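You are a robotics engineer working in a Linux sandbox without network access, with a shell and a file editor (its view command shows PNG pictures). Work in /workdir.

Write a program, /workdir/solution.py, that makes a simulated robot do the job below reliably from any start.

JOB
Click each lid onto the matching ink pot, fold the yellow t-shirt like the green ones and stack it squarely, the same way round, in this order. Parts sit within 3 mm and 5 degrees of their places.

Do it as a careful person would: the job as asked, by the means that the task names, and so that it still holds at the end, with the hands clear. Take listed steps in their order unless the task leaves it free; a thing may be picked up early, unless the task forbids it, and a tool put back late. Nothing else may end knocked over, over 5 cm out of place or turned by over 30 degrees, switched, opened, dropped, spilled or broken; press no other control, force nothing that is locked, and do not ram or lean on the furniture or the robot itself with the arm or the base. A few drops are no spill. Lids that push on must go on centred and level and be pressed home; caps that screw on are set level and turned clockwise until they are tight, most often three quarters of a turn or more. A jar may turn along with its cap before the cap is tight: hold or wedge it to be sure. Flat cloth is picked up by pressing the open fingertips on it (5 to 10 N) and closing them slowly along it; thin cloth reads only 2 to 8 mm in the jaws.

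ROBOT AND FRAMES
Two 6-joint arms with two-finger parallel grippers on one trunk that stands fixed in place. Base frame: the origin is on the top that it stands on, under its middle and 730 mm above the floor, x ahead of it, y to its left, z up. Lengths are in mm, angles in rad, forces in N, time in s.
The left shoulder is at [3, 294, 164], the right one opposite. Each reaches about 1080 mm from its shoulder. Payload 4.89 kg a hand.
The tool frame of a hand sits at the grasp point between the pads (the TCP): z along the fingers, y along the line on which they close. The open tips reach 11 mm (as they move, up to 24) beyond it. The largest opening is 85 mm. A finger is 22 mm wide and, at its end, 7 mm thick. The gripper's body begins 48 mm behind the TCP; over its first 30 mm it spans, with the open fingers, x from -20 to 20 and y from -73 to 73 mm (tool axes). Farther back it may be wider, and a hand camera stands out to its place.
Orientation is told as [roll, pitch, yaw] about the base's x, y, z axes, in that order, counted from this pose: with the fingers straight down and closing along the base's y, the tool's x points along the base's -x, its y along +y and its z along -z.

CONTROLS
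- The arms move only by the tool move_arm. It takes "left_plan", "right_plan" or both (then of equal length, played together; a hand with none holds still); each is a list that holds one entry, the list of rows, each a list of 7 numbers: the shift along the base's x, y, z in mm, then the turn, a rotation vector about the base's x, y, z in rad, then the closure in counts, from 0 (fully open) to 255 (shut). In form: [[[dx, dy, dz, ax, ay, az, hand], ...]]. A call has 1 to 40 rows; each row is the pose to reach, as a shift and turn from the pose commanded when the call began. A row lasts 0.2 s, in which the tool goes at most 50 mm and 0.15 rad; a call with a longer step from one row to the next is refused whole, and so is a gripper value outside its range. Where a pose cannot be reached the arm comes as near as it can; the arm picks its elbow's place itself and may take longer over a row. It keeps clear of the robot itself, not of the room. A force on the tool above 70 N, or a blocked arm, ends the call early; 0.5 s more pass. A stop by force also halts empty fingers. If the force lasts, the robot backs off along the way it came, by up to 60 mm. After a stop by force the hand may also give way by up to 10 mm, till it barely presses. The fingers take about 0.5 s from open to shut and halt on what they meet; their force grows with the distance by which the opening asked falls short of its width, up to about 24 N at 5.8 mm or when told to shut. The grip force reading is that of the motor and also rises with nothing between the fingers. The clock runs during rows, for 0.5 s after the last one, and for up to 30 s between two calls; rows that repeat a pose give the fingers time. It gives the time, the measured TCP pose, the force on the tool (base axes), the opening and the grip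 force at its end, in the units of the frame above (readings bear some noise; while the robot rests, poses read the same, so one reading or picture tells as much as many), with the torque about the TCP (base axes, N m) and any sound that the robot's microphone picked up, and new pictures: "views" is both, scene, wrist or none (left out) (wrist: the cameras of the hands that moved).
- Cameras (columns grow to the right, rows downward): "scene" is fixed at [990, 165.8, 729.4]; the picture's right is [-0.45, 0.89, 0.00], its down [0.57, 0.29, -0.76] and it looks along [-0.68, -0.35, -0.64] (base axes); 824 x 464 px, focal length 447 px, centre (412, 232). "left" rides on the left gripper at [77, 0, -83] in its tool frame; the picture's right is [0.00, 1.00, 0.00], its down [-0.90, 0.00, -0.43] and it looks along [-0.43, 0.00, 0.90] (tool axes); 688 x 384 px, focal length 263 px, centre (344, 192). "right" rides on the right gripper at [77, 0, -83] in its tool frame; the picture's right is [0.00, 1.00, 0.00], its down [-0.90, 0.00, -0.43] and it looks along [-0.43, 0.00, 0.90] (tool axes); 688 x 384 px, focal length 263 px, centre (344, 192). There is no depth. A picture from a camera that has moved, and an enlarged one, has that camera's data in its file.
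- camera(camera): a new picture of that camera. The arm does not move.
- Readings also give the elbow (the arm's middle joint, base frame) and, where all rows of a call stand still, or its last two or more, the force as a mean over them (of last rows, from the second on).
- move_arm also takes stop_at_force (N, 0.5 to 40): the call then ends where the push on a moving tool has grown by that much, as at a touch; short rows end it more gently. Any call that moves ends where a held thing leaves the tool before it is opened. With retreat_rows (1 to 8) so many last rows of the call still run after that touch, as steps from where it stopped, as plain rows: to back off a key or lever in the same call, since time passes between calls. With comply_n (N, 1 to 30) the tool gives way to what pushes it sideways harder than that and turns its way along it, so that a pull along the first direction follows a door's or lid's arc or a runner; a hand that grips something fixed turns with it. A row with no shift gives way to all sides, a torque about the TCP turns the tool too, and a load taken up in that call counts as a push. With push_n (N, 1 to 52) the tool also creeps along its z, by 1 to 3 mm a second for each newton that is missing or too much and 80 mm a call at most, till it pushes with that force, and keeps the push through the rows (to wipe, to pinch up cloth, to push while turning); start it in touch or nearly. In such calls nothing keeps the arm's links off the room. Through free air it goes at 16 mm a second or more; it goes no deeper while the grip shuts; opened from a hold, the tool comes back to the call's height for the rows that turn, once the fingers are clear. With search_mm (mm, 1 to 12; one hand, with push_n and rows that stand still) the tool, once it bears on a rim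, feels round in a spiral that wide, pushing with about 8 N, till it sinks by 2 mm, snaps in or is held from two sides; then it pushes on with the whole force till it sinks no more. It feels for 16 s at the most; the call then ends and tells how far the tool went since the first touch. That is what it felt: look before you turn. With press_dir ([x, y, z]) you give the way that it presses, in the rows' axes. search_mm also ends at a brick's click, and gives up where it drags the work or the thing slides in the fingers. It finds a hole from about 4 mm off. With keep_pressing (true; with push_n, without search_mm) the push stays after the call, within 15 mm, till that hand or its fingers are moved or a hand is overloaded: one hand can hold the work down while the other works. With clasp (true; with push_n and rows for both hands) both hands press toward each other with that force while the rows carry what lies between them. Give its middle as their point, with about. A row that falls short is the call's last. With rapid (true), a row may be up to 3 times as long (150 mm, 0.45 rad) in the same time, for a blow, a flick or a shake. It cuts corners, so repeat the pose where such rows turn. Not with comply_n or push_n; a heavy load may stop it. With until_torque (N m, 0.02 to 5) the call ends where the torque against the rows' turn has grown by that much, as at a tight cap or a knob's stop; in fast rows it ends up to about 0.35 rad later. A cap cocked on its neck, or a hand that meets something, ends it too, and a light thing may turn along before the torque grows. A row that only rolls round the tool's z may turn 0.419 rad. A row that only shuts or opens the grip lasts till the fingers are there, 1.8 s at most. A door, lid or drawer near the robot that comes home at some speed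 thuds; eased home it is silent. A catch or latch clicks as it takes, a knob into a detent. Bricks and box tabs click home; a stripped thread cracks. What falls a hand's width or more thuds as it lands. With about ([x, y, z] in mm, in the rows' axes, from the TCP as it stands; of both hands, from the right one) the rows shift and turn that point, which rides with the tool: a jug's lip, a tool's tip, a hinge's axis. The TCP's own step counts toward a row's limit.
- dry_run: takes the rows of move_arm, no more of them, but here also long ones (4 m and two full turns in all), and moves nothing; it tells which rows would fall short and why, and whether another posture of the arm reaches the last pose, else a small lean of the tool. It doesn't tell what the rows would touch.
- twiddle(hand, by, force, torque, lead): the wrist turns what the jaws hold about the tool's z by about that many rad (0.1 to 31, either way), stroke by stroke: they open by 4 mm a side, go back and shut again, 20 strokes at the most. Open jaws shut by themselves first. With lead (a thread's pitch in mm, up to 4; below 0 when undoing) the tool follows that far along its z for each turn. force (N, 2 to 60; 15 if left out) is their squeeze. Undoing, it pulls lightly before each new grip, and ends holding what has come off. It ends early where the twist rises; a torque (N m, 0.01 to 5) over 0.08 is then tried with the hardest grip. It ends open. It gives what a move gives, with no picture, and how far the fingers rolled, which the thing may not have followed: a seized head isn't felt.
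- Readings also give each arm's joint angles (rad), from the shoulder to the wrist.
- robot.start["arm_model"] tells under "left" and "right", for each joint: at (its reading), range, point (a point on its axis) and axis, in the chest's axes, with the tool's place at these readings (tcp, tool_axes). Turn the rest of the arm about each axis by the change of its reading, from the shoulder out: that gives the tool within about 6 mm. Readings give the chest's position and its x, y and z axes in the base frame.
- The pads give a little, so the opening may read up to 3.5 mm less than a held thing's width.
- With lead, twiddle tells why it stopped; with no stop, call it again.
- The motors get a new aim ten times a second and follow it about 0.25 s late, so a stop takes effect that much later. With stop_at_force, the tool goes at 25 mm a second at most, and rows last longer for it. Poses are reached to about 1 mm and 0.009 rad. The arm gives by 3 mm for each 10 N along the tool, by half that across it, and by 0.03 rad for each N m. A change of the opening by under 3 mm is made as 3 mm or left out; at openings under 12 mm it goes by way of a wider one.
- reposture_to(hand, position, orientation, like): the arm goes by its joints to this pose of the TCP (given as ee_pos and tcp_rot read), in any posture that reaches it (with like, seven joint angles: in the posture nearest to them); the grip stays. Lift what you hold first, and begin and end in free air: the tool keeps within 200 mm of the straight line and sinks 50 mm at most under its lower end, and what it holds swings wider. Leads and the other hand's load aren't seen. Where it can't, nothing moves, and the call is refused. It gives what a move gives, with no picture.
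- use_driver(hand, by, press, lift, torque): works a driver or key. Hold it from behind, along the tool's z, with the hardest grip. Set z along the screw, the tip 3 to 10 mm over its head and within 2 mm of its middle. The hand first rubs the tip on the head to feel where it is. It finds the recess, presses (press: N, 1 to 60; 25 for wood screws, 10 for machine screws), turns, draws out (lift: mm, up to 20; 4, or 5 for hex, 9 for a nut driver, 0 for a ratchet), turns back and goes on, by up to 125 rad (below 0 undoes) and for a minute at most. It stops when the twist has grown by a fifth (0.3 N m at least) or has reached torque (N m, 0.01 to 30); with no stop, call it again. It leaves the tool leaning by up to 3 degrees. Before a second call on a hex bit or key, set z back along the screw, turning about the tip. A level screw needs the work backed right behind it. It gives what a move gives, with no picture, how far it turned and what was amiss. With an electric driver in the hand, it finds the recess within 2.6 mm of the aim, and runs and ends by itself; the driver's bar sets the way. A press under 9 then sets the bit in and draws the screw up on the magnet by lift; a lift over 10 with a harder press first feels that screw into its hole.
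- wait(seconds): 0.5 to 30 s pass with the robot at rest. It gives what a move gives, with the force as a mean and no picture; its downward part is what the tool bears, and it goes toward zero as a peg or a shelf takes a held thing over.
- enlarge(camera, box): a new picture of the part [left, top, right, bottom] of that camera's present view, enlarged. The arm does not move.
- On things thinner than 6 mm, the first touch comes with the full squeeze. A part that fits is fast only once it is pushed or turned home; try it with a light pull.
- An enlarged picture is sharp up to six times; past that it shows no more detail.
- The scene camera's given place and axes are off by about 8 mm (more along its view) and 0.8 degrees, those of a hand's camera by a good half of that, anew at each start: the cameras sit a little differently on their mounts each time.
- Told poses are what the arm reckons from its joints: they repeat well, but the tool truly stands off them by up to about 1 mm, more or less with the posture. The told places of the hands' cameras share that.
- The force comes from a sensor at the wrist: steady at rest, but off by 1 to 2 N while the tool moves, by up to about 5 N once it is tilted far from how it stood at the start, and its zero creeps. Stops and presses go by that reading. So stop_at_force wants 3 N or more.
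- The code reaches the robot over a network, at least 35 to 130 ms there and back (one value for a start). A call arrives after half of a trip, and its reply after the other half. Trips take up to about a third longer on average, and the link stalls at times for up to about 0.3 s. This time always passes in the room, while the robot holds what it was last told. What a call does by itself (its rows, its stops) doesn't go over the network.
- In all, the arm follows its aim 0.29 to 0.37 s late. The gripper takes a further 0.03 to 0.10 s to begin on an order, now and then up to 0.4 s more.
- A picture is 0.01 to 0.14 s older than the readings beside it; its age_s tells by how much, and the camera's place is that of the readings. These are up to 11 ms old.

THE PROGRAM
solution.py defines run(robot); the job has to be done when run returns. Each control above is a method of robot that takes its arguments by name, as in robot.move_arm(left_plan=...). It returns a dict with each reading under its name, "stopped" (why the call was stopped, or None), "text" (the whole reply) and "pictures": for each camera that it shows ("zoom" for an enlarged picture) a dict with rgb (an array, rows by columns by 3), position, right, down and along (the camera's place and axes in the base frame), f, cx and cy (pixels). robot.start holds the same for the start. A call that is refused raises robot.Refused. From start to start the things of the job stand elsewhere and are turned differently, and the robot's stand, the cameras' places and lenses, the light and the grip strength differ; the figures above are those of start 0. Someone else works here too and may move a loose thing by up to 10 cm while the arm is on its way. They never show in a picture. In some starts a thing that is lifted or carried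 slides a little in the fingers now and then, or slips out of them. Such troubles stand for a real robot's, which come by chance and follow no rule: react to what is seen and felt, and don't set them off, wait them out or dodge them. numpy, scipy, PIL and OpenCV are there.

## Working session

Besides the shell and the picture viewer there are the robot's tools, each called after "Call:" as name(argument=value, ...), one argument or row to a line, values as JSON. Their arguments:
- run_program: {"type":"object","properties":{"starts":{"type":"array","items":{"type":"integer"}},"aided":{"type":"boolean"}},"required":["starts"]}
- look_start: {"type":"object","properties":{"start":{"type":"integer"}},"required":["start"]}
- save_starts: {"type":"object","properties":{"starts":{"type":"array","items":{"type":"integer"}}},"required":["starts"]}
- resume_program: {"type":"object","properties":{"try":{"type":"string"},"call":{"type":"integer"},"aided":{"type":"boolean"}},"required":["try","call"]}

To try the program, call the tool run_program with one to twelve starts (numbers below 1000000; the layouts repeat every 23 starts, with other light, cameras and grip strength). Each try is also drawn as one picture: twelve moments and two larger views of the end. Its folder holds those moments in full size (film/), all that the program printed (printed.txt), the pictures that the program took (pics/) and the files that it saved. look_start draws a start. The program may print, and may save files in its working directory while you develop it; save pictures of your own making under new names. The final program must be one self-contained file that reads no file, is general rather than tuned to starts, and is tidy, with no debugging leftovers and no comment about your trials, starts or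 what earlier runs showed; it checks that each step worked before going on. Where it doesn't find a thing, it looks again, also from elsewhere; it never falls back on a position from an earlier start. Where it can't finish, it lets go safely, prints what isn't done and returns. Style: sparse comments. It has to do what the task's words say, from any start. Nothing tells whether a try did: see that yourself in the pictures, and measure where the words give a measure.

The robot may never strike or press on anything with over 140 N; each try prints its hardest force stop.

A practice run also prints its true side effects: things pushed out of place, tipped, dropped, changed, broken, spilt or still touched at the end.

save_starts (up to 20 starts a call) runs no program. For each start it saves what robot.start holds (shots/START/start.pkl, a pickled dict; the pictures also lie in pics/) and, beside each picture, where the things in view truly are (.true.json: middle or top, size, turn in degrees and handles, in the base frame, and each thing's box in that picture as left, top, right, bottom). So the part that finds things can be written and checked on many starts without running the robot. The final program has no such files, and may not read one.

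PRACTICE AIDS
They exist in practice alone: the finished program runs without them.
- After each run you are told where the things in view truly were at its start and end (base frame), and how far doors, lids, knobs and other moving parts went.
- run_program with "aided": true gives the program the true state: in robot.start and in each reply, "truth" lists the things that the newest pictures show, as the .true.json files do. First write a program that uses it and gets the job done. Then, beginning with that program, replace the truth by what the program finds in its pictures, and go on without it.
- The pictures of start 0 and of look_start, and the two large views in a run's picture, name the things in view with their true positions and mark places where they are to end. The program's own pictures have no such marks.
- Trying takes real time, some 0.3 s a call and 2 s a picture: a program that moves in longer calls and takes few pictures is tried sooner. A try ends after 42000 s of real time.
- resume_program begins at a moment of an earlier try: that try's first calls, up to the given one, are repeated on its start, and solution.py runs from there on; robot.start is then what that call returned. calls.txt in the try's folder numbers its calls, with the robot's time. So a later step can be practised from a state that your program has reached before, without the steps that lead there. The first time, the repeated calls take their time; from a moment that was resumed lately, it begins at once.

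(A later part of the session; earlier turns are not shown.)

```bash
cd /workdir; cat src/a_geo.py
```

```text
from functools import partial

import cv2
import numpy as np
from scipy import ndimage
from scipy.optimize import least_squares, linear_sum_assignment
from scipy.spatial.transform import Rotation

HANDS = ("left", "right")
OTHER = {"left": "right", "right": "left"}
Z = np.array([0.0, 0.0, 1.0])
DOWN = np.diag([-1.0, 1.0, -1.0])
CAM_AT = np.array([77.0, 0.0, -83.0])
CAM_TILT = 0.4435


class Unfinished(Exception):
    pass


# ---------------------------------------------------------------- geometry

def norm(v):
    return np.linalg.norm(v, axis=-1)


def dot(a, b):
    return (a * b).sum(-1)


def unit(v):
    v = np.asarray(v, float)
    return v / np.maximum(norm(v), 1e-9)[..., None]


def wrap(a, period=2 * np.pi):
    return (a + period / 2) % period - period / 2


def at(p, z):
    return np.array([p[0], p[1], z], float)


def heading(v):
    return float(np.arctan2(v[1], v[0]))


def level(angle):
    return np.array([np.cos(angle), np.sin(angle), 0.0])


def turn(v):
    return Rotation.from_rotvec(v).as_matrix()


def rotvec(m):
    return Rotation.from_matrix(m).as_rotvec()


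def tool(yaw=0.0, pitch=0.0, roll=0.0):
    return Rotation.from_euler("xyz", [roll, pitch, yaw]).as_matrix() @ DOWN


def lean(r, toward, angle):
    """The tool tipped so that its fingers point more toward a level direction."""
    return turn(unit(np.cross(at(toward, 0), Z)) * angle) @ r


def tip_to(normal):
    """The smallest rotation that takes the vertical to a direction."""
    x, y, z = normal
    return np.array([[1 - x * x / (1 + z), -x * y / (1 + z), x], [-x * y / (1 + z), 1 - y * y / (1 + z), y], [-x, -y, z]])


def counts(width):
    return float(np.clip(255 * (1 - width / 85.0), 0, 255))


def project(pic, points):
    d = np.asarray(points, float) - pic["position"]
    u = np.stack([d @ pic["right"], d @ pic["down"]], -1) / np.maximum(d @ pic["along"], 1e-3)[..., None]
    return pic["f"] * u * (1 + pic["bend"] * np.minimum(dot(u, u), 3))[..., None] + [pic["cx"], pic["cy"]]


def on_plane(pic, pixels, z):
    u = seen = (np.asarray(pixels, float) - [pic["cx"], pic["cy"]]) / pic["f"]
    for _ in range(3):
        u = seen / (1 + pic["bend"] * np.minimum(dot(u, u), 3))[..., None]
    d = pic["along"] + u[..., :1] * pic["right"] + u[..., 1:] * pic["down"]
    return pic["position"] + d * (z - pic["position"][2]) / np.minimum(d[..., 2:], -1e-6)


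def corrected(pic, error):
    """A picture's camera data, put right for how the camera sits on its mount and for its lens."""
    axes = np.stack([pic["right"], pic["down"], pic["along"]], 1)
    right, down, along = (axes @ turn(error[3:6])).T
    return {**pic, "position": pic["position"] + axes @ error[:3], "right": right, "down": down, "along": along,
            "f": pic["f"] * (1 + error[6]), "bend": pic.get("bend", 0.0) + error[7]}


# ---------------------------------------------------------------- the arms' shape

UPPER, FORE, OFFSET, WRIST, FLANGE = 425.0, 392.2, 134.0, 100.0, 242.0
BASES = {"left": np.array([60.0, 420.0, 164.0]), "right": np.array([60.0, -420.0, 164.0])}
SIDE = {"left": -1.0, "right": 1.0}
LIMITS = np.array([[-2.92, -1.6, 0.2, -1.1, 0.3, -2.98], [2.92, 1.9, 2.8, 4.7, 2.85, 2.98]])
# base, shoulder, upper arm, elbow, forearm, three wrist links, knuckles, camera, fingers
RADII = np.array([66.0, 62, 52, 58, 42, 44, 42, 46, 34, 24, 18])
MAST = (np.array([[0, 0, 0], [0, 0, 0], [-60, 0, 75]], float), np.array([[0, 0, 1200], [0, 0, 45], [35, 0, 75]], float),
        np.array([18.0, 42, 32]))
PARKING = (-2.8, -2.1, -1.4, -0.7, 0.0, 0.7)
MAST_ROOM = np.array([15.0, 15, 30, 18, 18, 15, 15, 15, 15, 15])[:, None]


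def joints(hand, p, r):
    """Joint angles for tool poses; NaN where a pose is out of reach."""
    side, z = SIDE[hand], r[..., 2]
    w = p - FLANGE * z - BASES[hand]
    with np.errstate(invalid="ignore"):
        base = wrap(np.arctan2(w[..., 1], w[..., 0]) - side * np.arcsin(OFFSET / norm(w[..., :2])))
        out = np.stack([np.cos(base), np.sin(base), 0 * base], -1)
        across = np.cross(Z, out)
        link = unit(np.cross(z, across))
        u, v = dot(w - WRIST * link, out), w[..., 2] - WRIST * link[..., 2]
        elbow = np.arccos((u * u + v * v - UPPER ** 2 - FORE ** 2) / (2 * UPPER * FORE))
        shoulder = np.arctan2(u, v) - np.arctan2(FORE * np.sin(elbow), UPPER + FORE * np.cos(elbow))
        bend = 1.8 + wrap(shoulder + elbow - np.arctan2(dot(link, out), link[..., 2]) + np.pi / 2 - 1.8)
        swing = np.arccos(np.clip(side * dot(z, across), -1, 1))
    roll = np.arctan2(dot(link, r[..., 1]), -dot(link, r[..., 0]))
    return np.stack([side * base, shoulder, elbow, bend, swing, side * roll], -1)


def limbs(hand, q):
    """For rows of joint angles: the TCP, the tool axes and the arm as capsules (ends, ends, radii)."""
    side = SIDE[hand]
    base, shoulder, elbow, bend, swing, roll = np.atleast_2d(q).T[..., None]
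    out = np.concatenate([np.cos(base), side * np.sin(base), 0 * base], -1)
    n = side * np.cross(Z, out)

    def aim(angle):
        return np.sin(angle) * out + np.cos(angle) * Z

    foot = BASES[hand] + 0 * out
    knee = foot + UPPER * aim(shoulder)
    wrist = knee + FORE * aim(shoulder + elbow)
    link = aim(shoulder + elbow - bend + np.pi / 2)
    z = np.cos(swing) * n + np.sin(swing) * side * np.cross(n, link)
    x = -np.cos(roll) * link - side * np.sin(roll) * np.cross(z, link)
    y = np.cross(z, x)
    centre = wrist + OFFSET * n + WRIST * link
    p = centre + FLANGE * z
    ends = [(foot - 150 * Z, foot + 15 * Z), (foot + 40 * n, foot + 160 * n), (foot + 138 * n, knee + 138 * n),
            (knee + 20 * n, knee + 150 * n), (knee + 7 * n, wrist + 7 * n), (wrist - 10 * n, wrist + 130 * n),
            (wrist + OFFSET * n - 15 * link, centre), (centre - 20 * z, p - 110 * z),
            (p - 35 * y - 70 * z, p + 35 * y - 70 * z), (p - 50 * x - 100 * z, p + 80 * x - 100 * z),
            (p - 50 * z, p + 5 * z)]
    first, second = (np.stack(e, 1) for e in zip(*ends))
    return p, np.stack([x, y, z], -1), (first, second, RADII)


def part(capsules, which):
    return capsules[0][..., which, :], capsules[1][..., which, :], capsules[2][which]


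def gaps(first, second):
    """Distances between the surfaces of every capsule of one set and every capsule of another."""
    a, b = (e[..., :, None, :] for e in first[:2])
    c, d = (e[..., None, :, :] for e in second[:2])
    u, v, w = b - a, d - c, a - c
    uu, vv, uv, uw, vw = dot(u, u), dot(v, v), dot(u, v), dot(u, w), dot(v, w)
    s = np.clip((uv * vw - vv * uw) / (uu * vv - uv ** 2 + 1e-6), 0, 1)
    t = np.clip((uv * s + vw) / vv, 0, 1)
    s = np.clip((uv * t - uw) / uu, 0, 1)
    return norm(w + s[..., None] * u - t[..., None] * v) - first[2][:, None] - second[2]


def lowest(body):
    return np.minimum(body[0], body[1])[:, 3:, 2] - RADII[3:]


def room(hand, q, other=None, floor=None):
    """Spare clearance of each row of joint angles, in mm; below zero the posture is not to be used."""
    q = np.atleast_2d(q)
    body = limbs(hand, q)[2]
    fixed = part(limbs(OTHER[hand], np.zeros(6))[2], [0])
    spare = [300 * np.minimum(q - LIMITS[0], LIMITS[1] - q),
             gaps(part(body, slice(7, None)), part(body, slice(0, 3))) - 50,
             gaps(part(body, [8, 9]), part(body, [4])) - [[42], [15]],
             gaps(part(body, slice(1, None)), MAST) - MAST_ROOM,
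             gaps(part(body, slice(1, None)), fixed if other is None else limbs(OTHER[hand], other)[2]) - 24]
    spare.append(lowest(body)[:, :-1] - 8 if floor is None else lowest(body) - floor)
    spare.append(UPPER * np.sin(q[:, 1]) + FORE * np.sin(q[:, 1] + q[:, 2])
                 + WRIST * np.cos(q[:, 1] + q[:, 2] - q[:, 3]) - 60)
    return np.nan_to_num(np.min([s.reshape(len(q), -1).min(1) for s in spare], 0), nan=-999.0)


def parked(angle):
    return np.array([angle, -0.35, 1.2, 0.85, np.pi / 2, 0.0])


def between(first, second, step=45.0, spin=0.14):
    """Poses along the straight way from one pose to another, without the first."""
    (p0, r0), (p1, r1) = first, second
    w = rotvec(r1 @ r0.T)
    n = int(np.ceil(max(norm(p1 - p0) / step, norm(w) / spin, 1)))
    f = np.arange(1, n + 1)[:, None] / n
    return p0 + f * (p1 - p0), turn(f * w) @ r0


def free_way(hand, start, goal, other):
    """Poses that lead from start to goal clear of the robot and above the things on the table, or None."""
    q0, q1 = joints(hand, *start), joints(hand, *goal)
    ends = np.array([q0, q1])
    if np.isnan(q1).any():
        return None
    if np.isnan(q0).any():
        return between(start, goal)
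    floor = min(lowest(limbs(hand, ends)[2]).min() - 25, 130)
    need = min(room(hand, ends, other).min() - 3, 8)

    def clear(q):
        return np.abs(np.diff(q, axis=0)).max() < 0.2 and room(hand, q, other, floor).min() >= need

    def line(a, b):
        return np.linspace(a, b, int(np.abs(b - a).max() / 0.025) + 2)

    ways = [np.vstack([q0, joints(hand, *between(start, goal, 10.0, 0.03))]), line(q0, q1)]
    q = next((w for w in ways if clear(w)), None)
    rng = np.random.default_rng(0)
    for spread in np.linspace(0.1, 0.9, 12):
        if q is not None:
            break
        middle = (q0 + q1) / 2
        via = middle + (parked(0) - middle) * rng.random((150, 1)) * [0, 1, 1, 1, 1, 0] + rng.normal(0, spread, (150, 6))
        via = via[room(hand, via, other, floor) > need]
        via = via[np.argsort(norm(via - q0) + norm(via - q1))][:30]
        leave = [v for v in via if clear(line(q0, v))][:8]
        enter = [v for v in via if clear(line(v, q1))][:8]
        pairs = sorted(((a, b) for a in leave for b in enter),
                       key=lambda ab: norm(ab[0] - q0) + norm(ab[1] - ab[0]) + norm(q1 - ab[1]))
        q = next((np.vstack([line(q0, a), line(a, b), line(b, q1)]) for a, b in pairs if clear(line(a, b))), None)
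    if q is None:
        return None
    p, r, _ = limbs(hand, q)
    rows = [0]
    for i in range(2, len(q)):
        if norm(p[i] - p[rows[-1]]) > 47 or norm(rotvec(r[i] @ r[rows[-1]].T)) > 0.142:
            rows.append(i - 1)
    rows = rows[1:] + [len(q) - 1]
    return p[rows], r[rows]


# ---------------------------------------------------------------- moving and looking

class Arms:
    def __init__(self, robot):
        self.robot, self.last = robot, robot.start
        self.grip = {h: counts(self.width(h)) for h in HANDS}
        self.aim = {h: self.pose(h) for h in HANDS}
        self.mount = {camera: np.zeros(8) for camera in (*HANDS, "scene")}
        self.short, self.refused, self.sounds = False, [], []

    def pos(self, hand):
        return np.array(self.last[hand + "_ee_pos"], float)

    def rot(self, hand):
        return tool(*self.last[hand + "_tcp_rot"][::-1])

    def pose(self, hand):
        return self.pos(hand), self.rot(hand)

    def angles(self, hand):
        return np.delete(self.last[hand + "_joint angles"], 2)

    def width(self, hand):
        return self.last[hand + "_grip_width"]

    def force(self, hand):
        return np.array(self.last[hand + "_force"], float)

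    def heard(self, sound):
        return any(sound in line for line in self.sounds)

    def follow(self, paths, **options):
        """Plays one (position, axes, grip) a row for each hand named; true if all rows were played."""
        n = max(len(path) for path in paths.values())
        for first in range(0, n, 40):
            plans = {}
            for hand, path in paths.items():
                path = (list(path) + [path[-1]] * (n - len(path)))[first:first + 40]
                p0, r0 = self.aim[hand]
                plans[hand + "_plan"] = [[[*map(float, p - p0), *map(float, rotvec(r @ r0.T)), float(g)]
                                          for p, r, g in path]]
                *self.aim[hand], self.grip[hand] = path[-1]
            self.last = self.robot.move_arm(**plans, **options)
            self.short = "out of reach" in self.last["text"]
            self.sounds += [line for line in self.last["text"].splitlines() if line.startswith("heard")]
            ended = self.short or bool(self.last["stopped"])
            for hand in paths:
                if f"{hand} hand out of reach" in self.last["text"]:
                    self.refused.append((hand, np.nan_to_num(joints(hand, *self.aim[hand]))))
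                p, r = self.pose(hand)
                force = self.force(hand)
                if ended or "push_n" in options or norm(p - self.aim[hand][0]) > 4 + 0.5 * norm(force):
                    self.aim[hand] = (p - 0.2 * force - 0.15 * (force @ r[:, 2]) * r[:, 2], r)
            if ended:
                return False
        return True

    def route(self, goals, step=45.0, spin=0.14):
        """Rows for straight moves in step; goals maps a hand to a list of (position, axes, grip), None keeping one."""
        paths = {h: [] for h in goals}
        now = {h: (*self.aim[h], self.grip[h]) for h in goals}
        for k in range(max(len(way) for way in goals.values())):
            legs = {}
            for h, way in goals.items():
                goal = (*way[min(k, len(way) - 1)], None, None)
                legs[h] = [now[h][i] if goal[i] is None else goal[i] for i in range(3)]
            n = max(len(between(now[h][:2], legs[h][:2], step, spin)[0]) for h in goals)
            for h, (p, r, g) in legs.items():
                p0, r0, _ = now[h]
                w = rotvec(r @ r0.T)
                paths[h] += [(p0 + (p - p0) * i / n, turn(w * i / n) @ r0, g) for i in range(1, n + 1)]
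                now[h] = (p, r, g)
        return paths

    def go(self, hand, *way, step=45.0, **options):
        return self.follow(self.route({hand: way}, step), **options)

    def travel(self, hand, p, r, grip=None):
        """Goes through free air, parking the other arm where it is in the way."""
        other = OTHER[hand]
        for _ in range(3):
            way = None
            if room(hand, joints(hand, p, r), self.angles(other))[0] > -8:
                way = free_way(hand, self.aim[hand], (p, r), self.angles(other))
            if way is None:
                self.make_way(hand, joints(hand, p, r)[None])
                way = free_way(hand, self.aim[hand], (p, r), self.angles(other))
            if way is None:
                return False
            if self.follow({hand: [(*pose, self.grip[hand] if grip is None else grip) for pose in zip(*way)]}):
                return True
            if not self.short:
                return False
            self.go(hand, (self.pos(hand) + 50 * Z,))
        return False

    def travel_both(self, goals):
        """Brings the hands to their (position, axes, grip), at once where their ways stay apart."""
        if len(goals) == 2:
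            ways = {h: free_way(h, self.aim[h], goal[:2], None) for h, goal in goals.items()}
            if all(way is not None for way in ways.values()):
                n = max(len(way[0]) for way in ways.values())
                q = {h: joints(h, *way)[np.minimum(np.arange(n), len(way[0]) - 1)] for h, way in ways.items()}
                apart = gaps(limbs("left", q["left"])[2], limbs("right", q["right"])[2]).min((1, 2))
                if apart.min() > min(60, apart[0] - 5, apart[-1] - 5) and self.follow(
                        {h: [(*pose, self.grip[h] if goals[h][2] is None else goals[h][2]) for pose in zip(*way)]
                         for h, way in ways.items()}):
                    return True
        order = sorted(goals, key=lambda h: -room(h, joints(h, *goals[h][:2]), self.angles(OTHER[h]))[0])
        for hand in order * 2:
            if norm(self.aim[hand][0] - goals[hand][0]) > 3 or norm(rotvec(self.aim[hand][1] @ goals[hand][1].T)) > 0.03 or goals[hand][2] not in (None, self.grip[hand]):
                if not self.travel(hand, *goals[hand]):
                    return False
        return True

    def make_way(self, hand, q):
        """Parks the other arm where it leaves most room for these postures."""
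        other = OTHER[hand]
        now = self.angles(other)

        def merit(angle):
            return min(room(hand, q, parked(angle)).min(), 40) - 3 * abs(angle - now[0])

        for angle in sorted(PARKING, key=merit, reverse=True)[:3]:
            p, r, _ = limbs(other, parked(angle))
            way = free_way(other, self.aim[other], (p[0], r[0]), self.angles(hand))
            if way is not None:
                return self.follow({other: [(*pose, self.grip[other]) for pose in zip(*way)]})
        return False

    def rate(self, hand, p, r, targets=None):
        """Costs of choices, each a row of poses, with the other arm where it stands or parked.

        With targets, the hand's camera has to see the first of them from the first pose, and should see the rest."""
        q = joints(hand, p, np.broadcast_to(r, p.shape + (3,)))
        costs = np.full((1 + len(PARKING), len(q)), np.inf)
        fit = room(hand, q.reshape(-1, 6)).reshape(len(q), -1).min(1) > -6
        if not fit.any():
            return costs[0], costs[0]
        q = q[fit]
        if targets is not None:
            tcp, axes, body = limbs(hand, q[:, 0])
            ends = np.atleast_2d(targets) + 40 * Z
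            sight = (*np.broadcast_arrays((tcp + axes @ CAM_AT)[:, None], ends), np.full(len(ends), 25.0))
            own = np.minimum(gaps(sight, part(body, slice(0, 6))).min(2), gaps(sight, MAST).min(2))
        for k, other in enumerate([self.angles(OTHER[hand])] + [parked(a) for a in PARKING]):
            spare = room(hand, q.reshape(-1, 6), other).reshape(len(q), -1).min(1)
            cost = 0.4 * (k > 0)
            if targets is not None:
                clear = np.minimum(own, gaps(sight, limbs(OTHER[hand], other)[2]).min(2))
                spare = np.minimum(spare, clear[:, 0])
                cost = cost + 12 * np.clip(-clear / 25, 0, 1).mean(1)
            costs[k, fit] = np.where(spare > -6, (np.maximum(20 - spare, 0) / 12) ** 2, np.inf) + cost
        costs[:, fit] += 0.06 * np.abs(q[:, 0] - self.angles(hand)).sum(1)
        for angles in (angles for which, angles in self.refused if which == hand):
            costs[:, fit] += 5 * np.exp(-(norm(q - angles).min(1) / 0.25) ** 2)
        return costs.min(0), costs.argmin(0)

    def enter(self, hand, p, r, parking, grip=None):
        """Goes to a pose that rate() has approved, the other arm parked as it asked."""
        goals = {hand: (p, r, grip)}
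        if parking:
            spot, axes, _ = limbs(OTHER[hand], parked(PARKING[parking - 1]))
            goals = {OTHER[hand]: (spot[0], axes[0], None), **goals}
        return self.travel_both(goals)

    def view(self, target, distance, hands=HANDS, slant=0.0, side=0.0, spin=None, radius=0.0):
        """Aims a hand's camera at a target, if it can from straight above or at a slant; gives the hand or None.

        With a radius, so much around the target is kept clear of the arms and of the opened fingers."""
        tips = [tip_to(Z * np.cos(slant) + level(side) * np.sin(slant))]
        tips += [tip_to(Z * np.cos(a) + level(b) * np.sin(a)) for a in (0.25, 0.5, 0.75) for b in np.arange(8) * np.pi / 4]
        yaws = np.arange(12) * np.pi / 6
        r = np.array([tip @ tool(yaw, CAM_TILT - 0.15 * (radius > 0)) for tip in tips for yaw in yaws])
        back = np.repeat([tip[:, 2] for tip in tips], len(yaws), 0)
        p = target + distance * back - r @ CAM_AT
        wish = 4 * norm(back - back[0]) + (0 if spin is None else 0.7 * np.tile(np.abs(wrap(yaws - spin)), len(tips)))
        targets = [target] + [target + radius * level(a) for a in yaws if radius]
        choices = []
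        for rank, hand in enumerate(hands):
            cost, parking = self.rate(hand, p[:, None], r[:, None], targets)
            cost = cost + wish + 0.5 * rank
            choices += [(cost[i], hand, i, parking[i]) for i in np.argsort(cost)[:3] if np.isfinite(cost[i])]
        for _, hand, i, parking in sorted(choices):
            if self.enter(hand, p[i], r[i], parking, 0.0 if radius else None):
                return hand
        return None

    def picture(self, camera, box=None):
        if box is None:
            pic = self.robot.camera(camera=camera)["pictures"][camera]
        else:
            pic = self.robot.enlarge(camera=camera, box=[int(v) for v in box])["pictures"]["zoom"]
        return corrected(pic, self.mount[camera])

    def close_up(self, hand, target, half):
        """An enlarged picture of what lies within some mm of a point."""
        p, r = self.pose(hand)
        lens = {"position": p + r @ CAM_AT, "right": r[:, 1], "along": r @ [-np.sin(CAM_TILT), 0, np.cos(CAM_TILT)],
                "down": r @ [-np.cos(CAM_TILT), 0, -np.sin(CAM_TILT)], "f": 263.0, "cx": 344.0, "cy": 192.0}
        lens = corrected(lens, self.mount[hand])
        size = np.clip(263 * half / max((target - lens["position"]) @ lens["along"], 50), 32, 192) * np.array([688 / 384, 1])
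        middle = np.clip(project(lens, target), size, [688, 384] - size)
        return self.picture(hand, np.round([*(middle - size), *(middle + size)]))
```

```bash
cd /workdir; cat src/d_see.py src/e_hands.py
```

```text
# ---------------------------------------------------------------- seeing cloth

CELL = 2.0


class Patch:
    """A region of the table, as a mask over a level grid."""

    def __init__(self, mask, grid, rgb, seen):
        self.mask, self.grid, self.rgb = mask, grid, rgb
        self.cut = CELL * (ndimage.binary_dilation(mask) & ~mask & ~ndimage.binary_erosion(seen)).sum()
        self.points = grid[mask]
        self.area = len(self.points) * CELL ** 2
        self.middle = self.points.mean(0)
        cells = max(cv2.findContours(mask.astype(np.uint8), cv2.RETR_EXTERNAL, cv2.CHAIN_APPROX_NONE)[0], key=len)[:, 0]
        self.outline = grid[cells[:, 1], cells[:, 0]]
        self.depths = CELL * (ndimage.distance_transform_edt(mask) - ndimage.distance_transform_edt(~mask))

    def read(self, image, points):
        cells = np.moveaxis((np.asarray(points)[..., :2] - self.grid[0, 0, :2]) / CELL, -1, 0)
        return ndimage.map_coordinates(image, cells.reshape(2, -1), order=1, mode="nearest").reshape(cells.shape[1:])

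    def depth(self, points):
        """How far points lie inside the outline."""
        return self.read(self.depths, points)

    def tips(self, radius=36.0):
        """The corners and lobes of the outline, as (tip, outward direction, how far it stands out)."""
        near = norm(self.outline[:, None] - self.points[None, ::3]) < radius
        inward = (near @ self.points[::3]) / near.sum(1)[:, None] - self.outline
        sharp = ndimage.gaussian_filter1d(0.5 - near.sum(1) * 3 * CELL ** 2 / (np.pi * radius ** 2), 2, mode="wrap")
        peaks = np.flatnonzero((sharp == ndimage.maximum_filter1d(sharp, 25, mode="wrap")) & (sharp > 0.09))
        return [(self.outline[k], -unit(inward[k]), sharp[k]) for k in peaks]


def blob(mask, seed, size=3):
    """The part of a mask that hangs together with a cell, without threads and holes."""
    labels = ndimage.label(cv2.morphologyEx(mask.astype(np.uint8), cv2.MORPH_OPEN, np.ones((size, size))))[0]
    return ndimage.binary_fill_holes((labels == labels[seed]) & (labels > 0))


def from_above(pic, middle, half, z):
    """A picture laid on a level grid: the grid, its colours, their logarithms, and where it is seen."""
    grid = plan_grid(middle, (half, half), CELL, z)
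    pixels = project(pic, grid)
    rgb = sample(pic["rgb"], pixels)
    logs = np.moveaxis(np.log(cv2.GaussianBlur(rgb.astype(np.float32), None, 0.7) + 8), -1, 0)
    seen = inside(pic, pixels, 1)
    if "robot" in pic:
        seen &= sample(pic["robot"], pixels) == 0
    return grid, rgb, logs, seen


def find_shirt(pic, middle, half=480, z=5.0):
    """The yellow shirt in a picture, or None."""
    grid, rgb, (r, g, b), seen = from_above(pic, middle, half, z)
    yellow = (g - b - 1.2 * np.abs(r - g - 0.15)) * seen
    broad = cv2.GaussianBlur(np.clip(yellow, 0.25, 1), None, 9)
    seed = np.unravel_index(broad.argmax(), broad.shape)
    if broad[seed] < 0.5:
        return None
    mask = yellow > 0.66 * np.median(yellow[broad > 0.85 * broad[seed]])
    mask = blob(cv2.morphologyEx(mask.astype(np.uint8), cv2.MORPH_CLOSE, np.ones((3, 3))), seed)
    return Patch(mask, grid, rgb, seen) if mask.sum() * CELL ** 2 > 12000 else None


def rectangle(points):
    """The smallest rectangle round some points: its middle, the direction of its long side, its length and width."""
    middle, size, angle = cv2.minAreaRect(points[:, :2].astype(np.float32))
    return at(middle, 0), np.radians(angle + 90 * (size[1] > size[0])), max(size), min(size)


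def find_mat(pic, middle=(480, -230), half=560):
    """The green cutting mat in a picture, or None."""
    grid, rgb, (r, g, b), seen = from_above(pic, middle, half, 0.0)
    green = cv2.medianBlur(np.minimum(g - r, 3 * (g - b) + 0.3).astype(np.float32), 5) * seen
    broad = cv2.GaussianBlur(np.clip(green, 0, 1), None, 25)
    seed = np.unravel_index(broad.argmax(), broad.shape)
    mask = blob(green > 0.55 * broad[seed], seed, 7)
    return Patch(mask, grid, rgb, seen) if broad[seed] > 0.2 and mask.sum() * CELL ** 2 > 90000 else None


SHAPE = np.array([(44, -8), (130, 32), (228, 115), (180, 185), (158, 172), (160, 435)], float)
CUFF, HEM = SHAPE[2], SHAPE[5]


class Lie:
    """A shirt's own axes: across from its middle line, and down from its neck toward its hem."""

    def __init__(self, neck, angle):
        self.neck, self.angle, self.down, self.left = at(neck, 0), angle, level(angle), level(angle + np.pi / 2)

    def spot(self, across, down):
        return self.neck + np.multiply.outer(across, self.left) + np.multiply.outer(down, self.down)

    def local(self, points):
        return (points - self.neck) @ self.left, (points - self.neck) @ self.down


class Body:
    """The lower end of the shirt, found as a U in its outline, and the marks that can be told from it."""

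    def __init__(self, shirt):
        across, up = np.meshgrid(np.arange(-196, 197, 4.0), np.arange(-36, 181, 4.0))
        depth = np.minimum(HEM[0] - 3 - np.abs(across), up)
        inner, outer = (depth > 2) & (depth < 30), depth < -6
        template = (inner / inner.sum() - outer / outer.sum()).astype(np.float32)
        x, y = np.meshgrid(np.arange(-360, 361, 4.0), np.arange(-360, 361, 4.0))
        self.fit = -1.0
        for angle in np.arange(90) * np.pi / 45:
            grid = Lie(shirt.middle, angle).spot(x, -y)
            match = cv2.matchTemplate((shirt.depth(grid) > 0).astype(np.float32), template, cv2.TM_CCORR)
            row, column = np.unravel_index(match.argmax(), match.shape)
            if match[row, column] > self.fit:
                self.fit, lie = match[row, column], Lie(grid[row + 9, column + 49] - HEM[1] * level(angle), angle)
        edge = shirt.outline * [1, 1, 0]
        across, down = lie.local(edge)
        self.hem = {s: edge[np.argmax(s * across + down - 999 * (s * across > HEM[0] + 30))] for s in (1, -1)}
        hull = edge[cv2.convexHull(np.round(edge[:, :2]).astype(np.int32), returnPoints=False)[:, 0]]
        hull = cv2.approxPolyDP(hull[:, :2].astype(np.float32), 1.5, True)[:, 0]
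        hull = np.c_[hull, np.zeros(len(hull))]
        tops = [(a + b) / 2 for a, b in zip(hull, np.roll(hull, 1, 0)) if 60 < norm(b - a) < 120 and abs(unit(b - a) @ lie.left) > 0.9]
        tops = [p for p in tops if abs(lie.local(p)[0]) < 70 and lie.local(p)[1] < min(down.min() + 25, 100)]
        self.collar = bool(tops)
        top = tops[0] if tops else lie.spot(np.median(across[down < down.min() + 20]), down.min())
        middle = (self.hem[1] + self.hem[-1]) / 2
        self.lie = Lie(top + 8 * unit(middle - top), heading(middle - top)) if tops else lie
        self.length = (middle - top) @ self.lie.down - 8
        across, down = self.lie.local(edge)
        self.cuff = {s: edge[np.argmax(s * across - 0.25 * down - 999 * (down > 240))] for s in (1, -1)}
        r, g, b = np.log(shirt.rgb[shirt.depths > 8] + 8.0).T
        self.print = CELL ** 2 * ((g - r > np.median(g - r) + 0.14) & (r < np.median(r) - 0.1)).sum()


FINGER = np.array([(215, 228), (254, 228), (254, 275), (225, 358), (180, 384), (0, 384), (0, 365), (40, 332), (125, 315), (170, 270)])


def robot_pixels(arms, camera, pic):
    """The pixels of a camera's whole picture that show the robot."""
    mask = np.zeros(pic["rgb"].shape[:2], np.uint8)
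    if camera in HANDS:
        cv2.fillPoly(mask, [FINGER.astype(np.int32), ([688, 0] + [-1, 1] * FINGER).astype(np.int32)], 1)
    bodies = [part(limbs(h, arms.angles(h))[2], slice(0, 7 if h == camera else None)) for h in HANDS]
    for first, second, radii in [(a[0], b[0], r) for a, b, r in bodies] + [MAST]:
        for a, b, radius in zip(first, second, radii):
            for centre in np.linspace(a, b, int(norm(b - a) / 15) + 2):
                ray = unit(centre - pic["position"])
                u = unit(np.cross(ray, pic["right"] + 0.3 * pic["down"]))
                rim = centre + 1.1 * radius * np.array([np.cos(t) * u + np.sin(t) * np.cross(ray, u) for t in np.arange(10) * np.pi / 5])
                if ((rim - pic["position"]) @ pic["along"]).min() > 15:
                    cv2.fillConvexPoly(mask, project(pic, rim).astype(np.int32), 1)
    return mask


# ---------------------------------------------------------------- handling cloth
# A stop on a hand's way is (x, y, z, facing, tilt): where the fingertips are, the direction along which they close,
# and how far the fingers point back against that direction.
# A style is (flip, pitch at the pinch, pitch afterwards, share of the tilt that is made).

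LEANS = (0, -0.3, 0.3, -0.6, 0.6, -0.85, 0.85)
STYLES = np.array([(flip, a, b, share) for flip in (0, 1) for a in LEANS for b in LEANS for share in (1, 0.5, 0, -0.5)
                   if abs(a - b) < 0.7])


def stop(point, z, facing, tilt=0.0):
    return np.array([point[0], point[1], z, facing, tilt], float)


def arc(start, end, facing, rise, z, tilt):
    """The stops that take an edge over a crease."""
    return [stop(start + (end - start) * (1 - np.cos(np.pi * u)) / 2, rise * np.sin(np.pi * u) + z * u, facing, tilt * u)
            for u in np.linspace(0, 1, 7)]


def along(stops, steps):
    return np.stack([np.interp(steps, np.arange(len(stops)), column) for column in np.transpose(stops)], 1)


def cloth_poses(stops, flip, pitch, share):
    """Tool poses for stops; a pitch above zero points the fingers to the right of the facing."""
    stops = np.asarray(stops, float)
    facing, tilt, pitch, flip = np.broadcast_arrays(stops[..., 3], stops[..., 4] * share, pitch, flip)
    euler = np.stack([-pitch, -tilt, facing - np.pi / 2], -1).reshape(-1, 3)
    r = Rotation.from_euler("yxz", euler).as_matrix().reshape(facing.shape + (3, 3)) @ DOWN
    corner = np.clip(pitch / 0.3, -1, 1)[..., None] * 6 * r[..., 0]
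    p = stops[..., :3] - TIP_SHUT * r[..., 2] - corner + 5 * np.abs(np.sin(pitch))[..., None] * Z
    return p, r * np.where(flip[..., None, None] > 0, [-1.0, -1.0, 1.0], 1.0)


def jaw_shift(r, facing, width, sweep):
    """How a hand has to stand off when open, so that its lower tip keeps its height and, with sweep, one tip its place."""
    shorter = (TIP_SHUT + 32.4 - np.sqrt(57 ** 2 - (width / 2 - 6) ** 2)) * r[:, 2]
    ahead = width / 2 * r[:, 1] * np.sign(r[:, 1] @ level(facing))
    return at(shorter - sweep * ahead, shorter[2] + abs(ahead[2]))


def style_costs(hand, stops, inward, strict):
    """For each style, the joint angles along a way that begins with a pinch, and what it costs."""
    steps = np.arange(0, len(stops) - 0.9, 0.5)
    pitch = STYLES[:, 1:2] + (STYLES[:, 2:3] - STYLES[:, 1:2]) * np.clip((steps - 1) / min(3, len(stops) - 3), 0, 1)
    q = joints(hand, *cloth_poses(along(stops, steps), STYLES[:, :1], pitch, STYLES[:, 3:]))
    wish = 4 * STYLES[:, 1] ** 2 + 2 * (STYLES[:, 2] - inward) ** 2 + strict * (1 - STYLES[:, 3]) ** 2
    cost = np.full(len(STYLES), np.inf)
    fit = (np.nan_to_num(np.abs(np.diff(q, axis=1)).max((1, 2)), nan=9) < 2.2) & (wish < 12)
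    fit &= (np.minimum(q - LIMITS[0], LIMITS[1] - q) > -0.02).all((1, 2))
    if fit.any():
        spare = room(hand, q[fit].reshape(-1, 6)).reshape(fit.sum(), -1).min(1)
        cost[fit] = np.where(spare > -4, (np.maximum(20 - spare, 0) / 12) ** 2, np.inf)
    return q, cost + wish


class Pinch:
    """One or both hands on the cloth, from the choice of their postures to letting go."""

    def __init__(self, arms, ways, opening=38.0, sweep=1.0, inward=0.0, strict=2.0, slide=40.0):
        self.arms, self.ways, self.hands = arms, {h: np.array(way) for h, way in ways.items()}, list(ways)
        self.opening, self.sweep, self.slide = opening, sweep, slide
        self.cost, self.style, self.parking, self.now, self.gone = np.inf, {}, None, {}, 0
        found = {}
        for hand, way in self.ways.items():
            toward = self.ways.get(OTHER[hand], way)[-1, :2] - way[-1, :2]
            above = way[0] + [*(-sweep * opening / 2 * level(way[0, 3])[:2]), 80, 0, 0]
            after = way[-1] + [*(1.2 * slide * np.sign(way[-1, 4]) * level(way[-1, 3])[:2]), 80, 0, 0]
            side = np.sign(toward @ level(way[-1, 3] - np.pi / 2)[:2])
            q, cost = style_costs(hand, np.vstack([above, way, after]), inward * side, strict)
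            for angles in (angles for which, angles in arms.refused if which == hand):
                cost = cost + 5 * np.exp(-(np.nan_to_num(norm(q - angles), nan=9).min(1) / 0.25) ** 2)
            cost = cost + 0.05 * np.nan_to_num(np.abs(q[:, 0] - arms.angles(hand)).sum(1))
            found[hand] = [(cost[k], k, q[k]) for k in np.argsort(cost)[:36] if np.isfinite(cost[k])]
            if not found[hand]:
                return
        hand, other = self.hands[0], OTHER[self.hands[0]]
        partners = found.get(other, [(0, None, arms.angles(other))] + [(0.4, a, parked(a)) for a in PARKING])
        first = [(cost, k, part(limbs(hand, q)[2], slice(1, None))) for cost, k, q in found[hand]]
        second = [(cost, k, limbs(other, q)[2]) for cost, k, q in partners]
        for (a, k, body), (b, j, beside) in sorted(((a, b) for a in first for b in second), key=lambda ab: ab[0][0] + ab[1][0]):
            if a + b >= self.cost:
                break
            spare = gaps(body, beside).min() - 24
            cost = a + b + (max(20 - spare, 0) / 12) ** 2
            if spare > -4 and cost < self.cost:
                self.cost, self.style = cost, {hand: STYLES[k]}
                if other in ways:
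                    self.style[other] = STYLES[j]
                else:
                    self.parking = j

    def poses(self, hand, stops, gone):
        flip, pitch, later, share = self.style[hand]
        pitch = pitch + (later - pitch) * np.clip(gone / min(3, len(self.ways[hand]) - 1), 0, 1)
        return cloth_poses(stops, flip, pitch, share)

    def take(self, push=7.0, depth=8.0):
        """Presses the open fingertips on the cloth and shuts them along it; true if every hand holds some."""
        arms = self.arms
        if not self.style:
            return False
        poses = {h: self.poses(h, self.ways[h][0], 0) for h in self.hands}
        n = int(np.ceil(self.opening / 11))
        widths = np.r_[[self.opening] * 2, np.linspace(self.opening, 0, n + 1), 0]
        shifts = {h: [jaw_shift(poses[h][1], self.ways[h][0, 3], w, self.sweep) for w in widths] for h in self.hands}
        above = {h: (p + shifts[h][0] + 75 * Z, r, counts(self.opening)) for h, (p, r) in poses.items()}
        if self.parking is not None:
            spot, axes, _ = limbs(OTHER[self.hands[0]], parked(self.parking))
            above[OTHER[self.hands[0]]] = (spot[0], axes[0], None)
        if not arms.travel_both(above):
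            return False
        self.now = {h: self.ways[h][0] for h in self.hands}
        down = {h: [(above[h][0] + (depth + z - 75) * Z,) for z in (18, 0)] for h in self.hands}
        if arms.follow(arms.route(down, 30)):
            arms.follow({h: [(arms.aim[h][0] + shift - shifts[h][0], arms.aim[h][1], counts(w)) for shift, w in zip(shifts[h][1:], widths)]
                         for h in self.hands}, push_n=push, press_dir=[0.0, 0.0, -1.0])
        say('pinch', {h: (self.style[h], self.tips(h), arms.width(h)) for h in self.hands}, odd(arms.last))  # dev
        return self.holding()

    def holding(self):
        return all(1.0 < self.arms.width(h) < 30 and self.arms.grip[h] > 250 for h in self.hands)

    def move(self, ways=None, step=40.0, ramp=3, **options):
        """Goes through stops, by default the planned ones, easing in and out; true if the cloth is still held."""
        ways = {h: np.vstack([self.now[h], self.ways[h][1:] if ways is None else ways[h]]) for h in self.hands}
        count = len(ways[self.hands[0]])
        fine = np.linspace(0, count - 1, 8 * count - 7)
        legs = []
        for hand, way in ways.items():
            p, r = self.poses(hand, along(way, fine), self.gone + fine)
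            legs += [norm(np.diff(p, axis=0)) / step, norm(rotvec(r[1:] @ r[:-1].transpose(0, 2, 1))) / 0.135]
        clock = np.r_[0, np.cumsum(np.max(legs, 0) + 1e-6)]
        n = 1
        while (pace := np.minimum(np.minimum(np.arange(n) + 1, n - np.arange(n)) / ramp, 1)).sum() < clock[-1]:
            n += 1
        steps = np.interp(np.cumsum(pace) / pace.sum() * clock[-1], clock, fine)
        rows = {h: [(*pose, 255.0) for pose in zip(*self.poses(h, along(way, steps), self.gone + steps))] for h, way in ways.items()}
        lead = self.arms.route({h: [path[0]] for h, path in rows.items()})
        done = self.arms.follow({h: lead[h] + path[1:] for h, path in rows.items()}, **options)
        self.gone += count - 1
        self.now = {h: way[-1] if done else stop(self.tips(h), self.tips(h)[2], *way[-1, 3:]) for h, way in ways.items()}
        say('move', done, {h: (self.tips(h), self.arms.width(h), self.arms.force(h)) for h in self.hands}, odd(self.arms.last))  # dev
        return done and self.holding()

    def tips(self, hand):
        p, r = self.arms.pose(hand)
        flip, _, pitch, _ = self.style[hand]
        return p + TIP_SHUT * r[:, 2] + (1 - 2 * flip) * np.clip(pitch / 0.3, -1, 1) * 6 * r[:, 0]

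    def release(self, opening=26.0, floor=0.0):
        """Opens, and draws the lower finger out from under the cloth."""
        arms, ways = self.arms, {}
        for hand, (*_, facing, tilt) in self.now.items():
            p, r = arms.aim[hand]
            low = (p + TIP_SHUT * r[:, 2])[2] - (opening / 2 + 7) * abs(r[2, 1]) - 11 * abs(r[2, 0])
            p = p + max(0.0, floor + 2 - low) * Z
            away = self.slide * np.sign(tilt) * level(facing)
            ways[hand] = [(p, r, counts(opening)), (p, r), (p + away + 0.15 * self.slide * Z, r), (p + away + 70 * Z, r)]
        if ways:
            arms.follow(arms.route(ways, 25))
        self.now = {}


def pinch(arms, *ways, hands=HANDS, **options):
    """The better way to share one or two ways between the hands."""
    orders = [(h,) for h in hands] if len(ways) == 1 else [HANDS, HANDS[::-1]]
    return min((Pinch(arms, dict(zip(order, ways)), **options) for order in orders), key=lambda choice: choice.cost)
```

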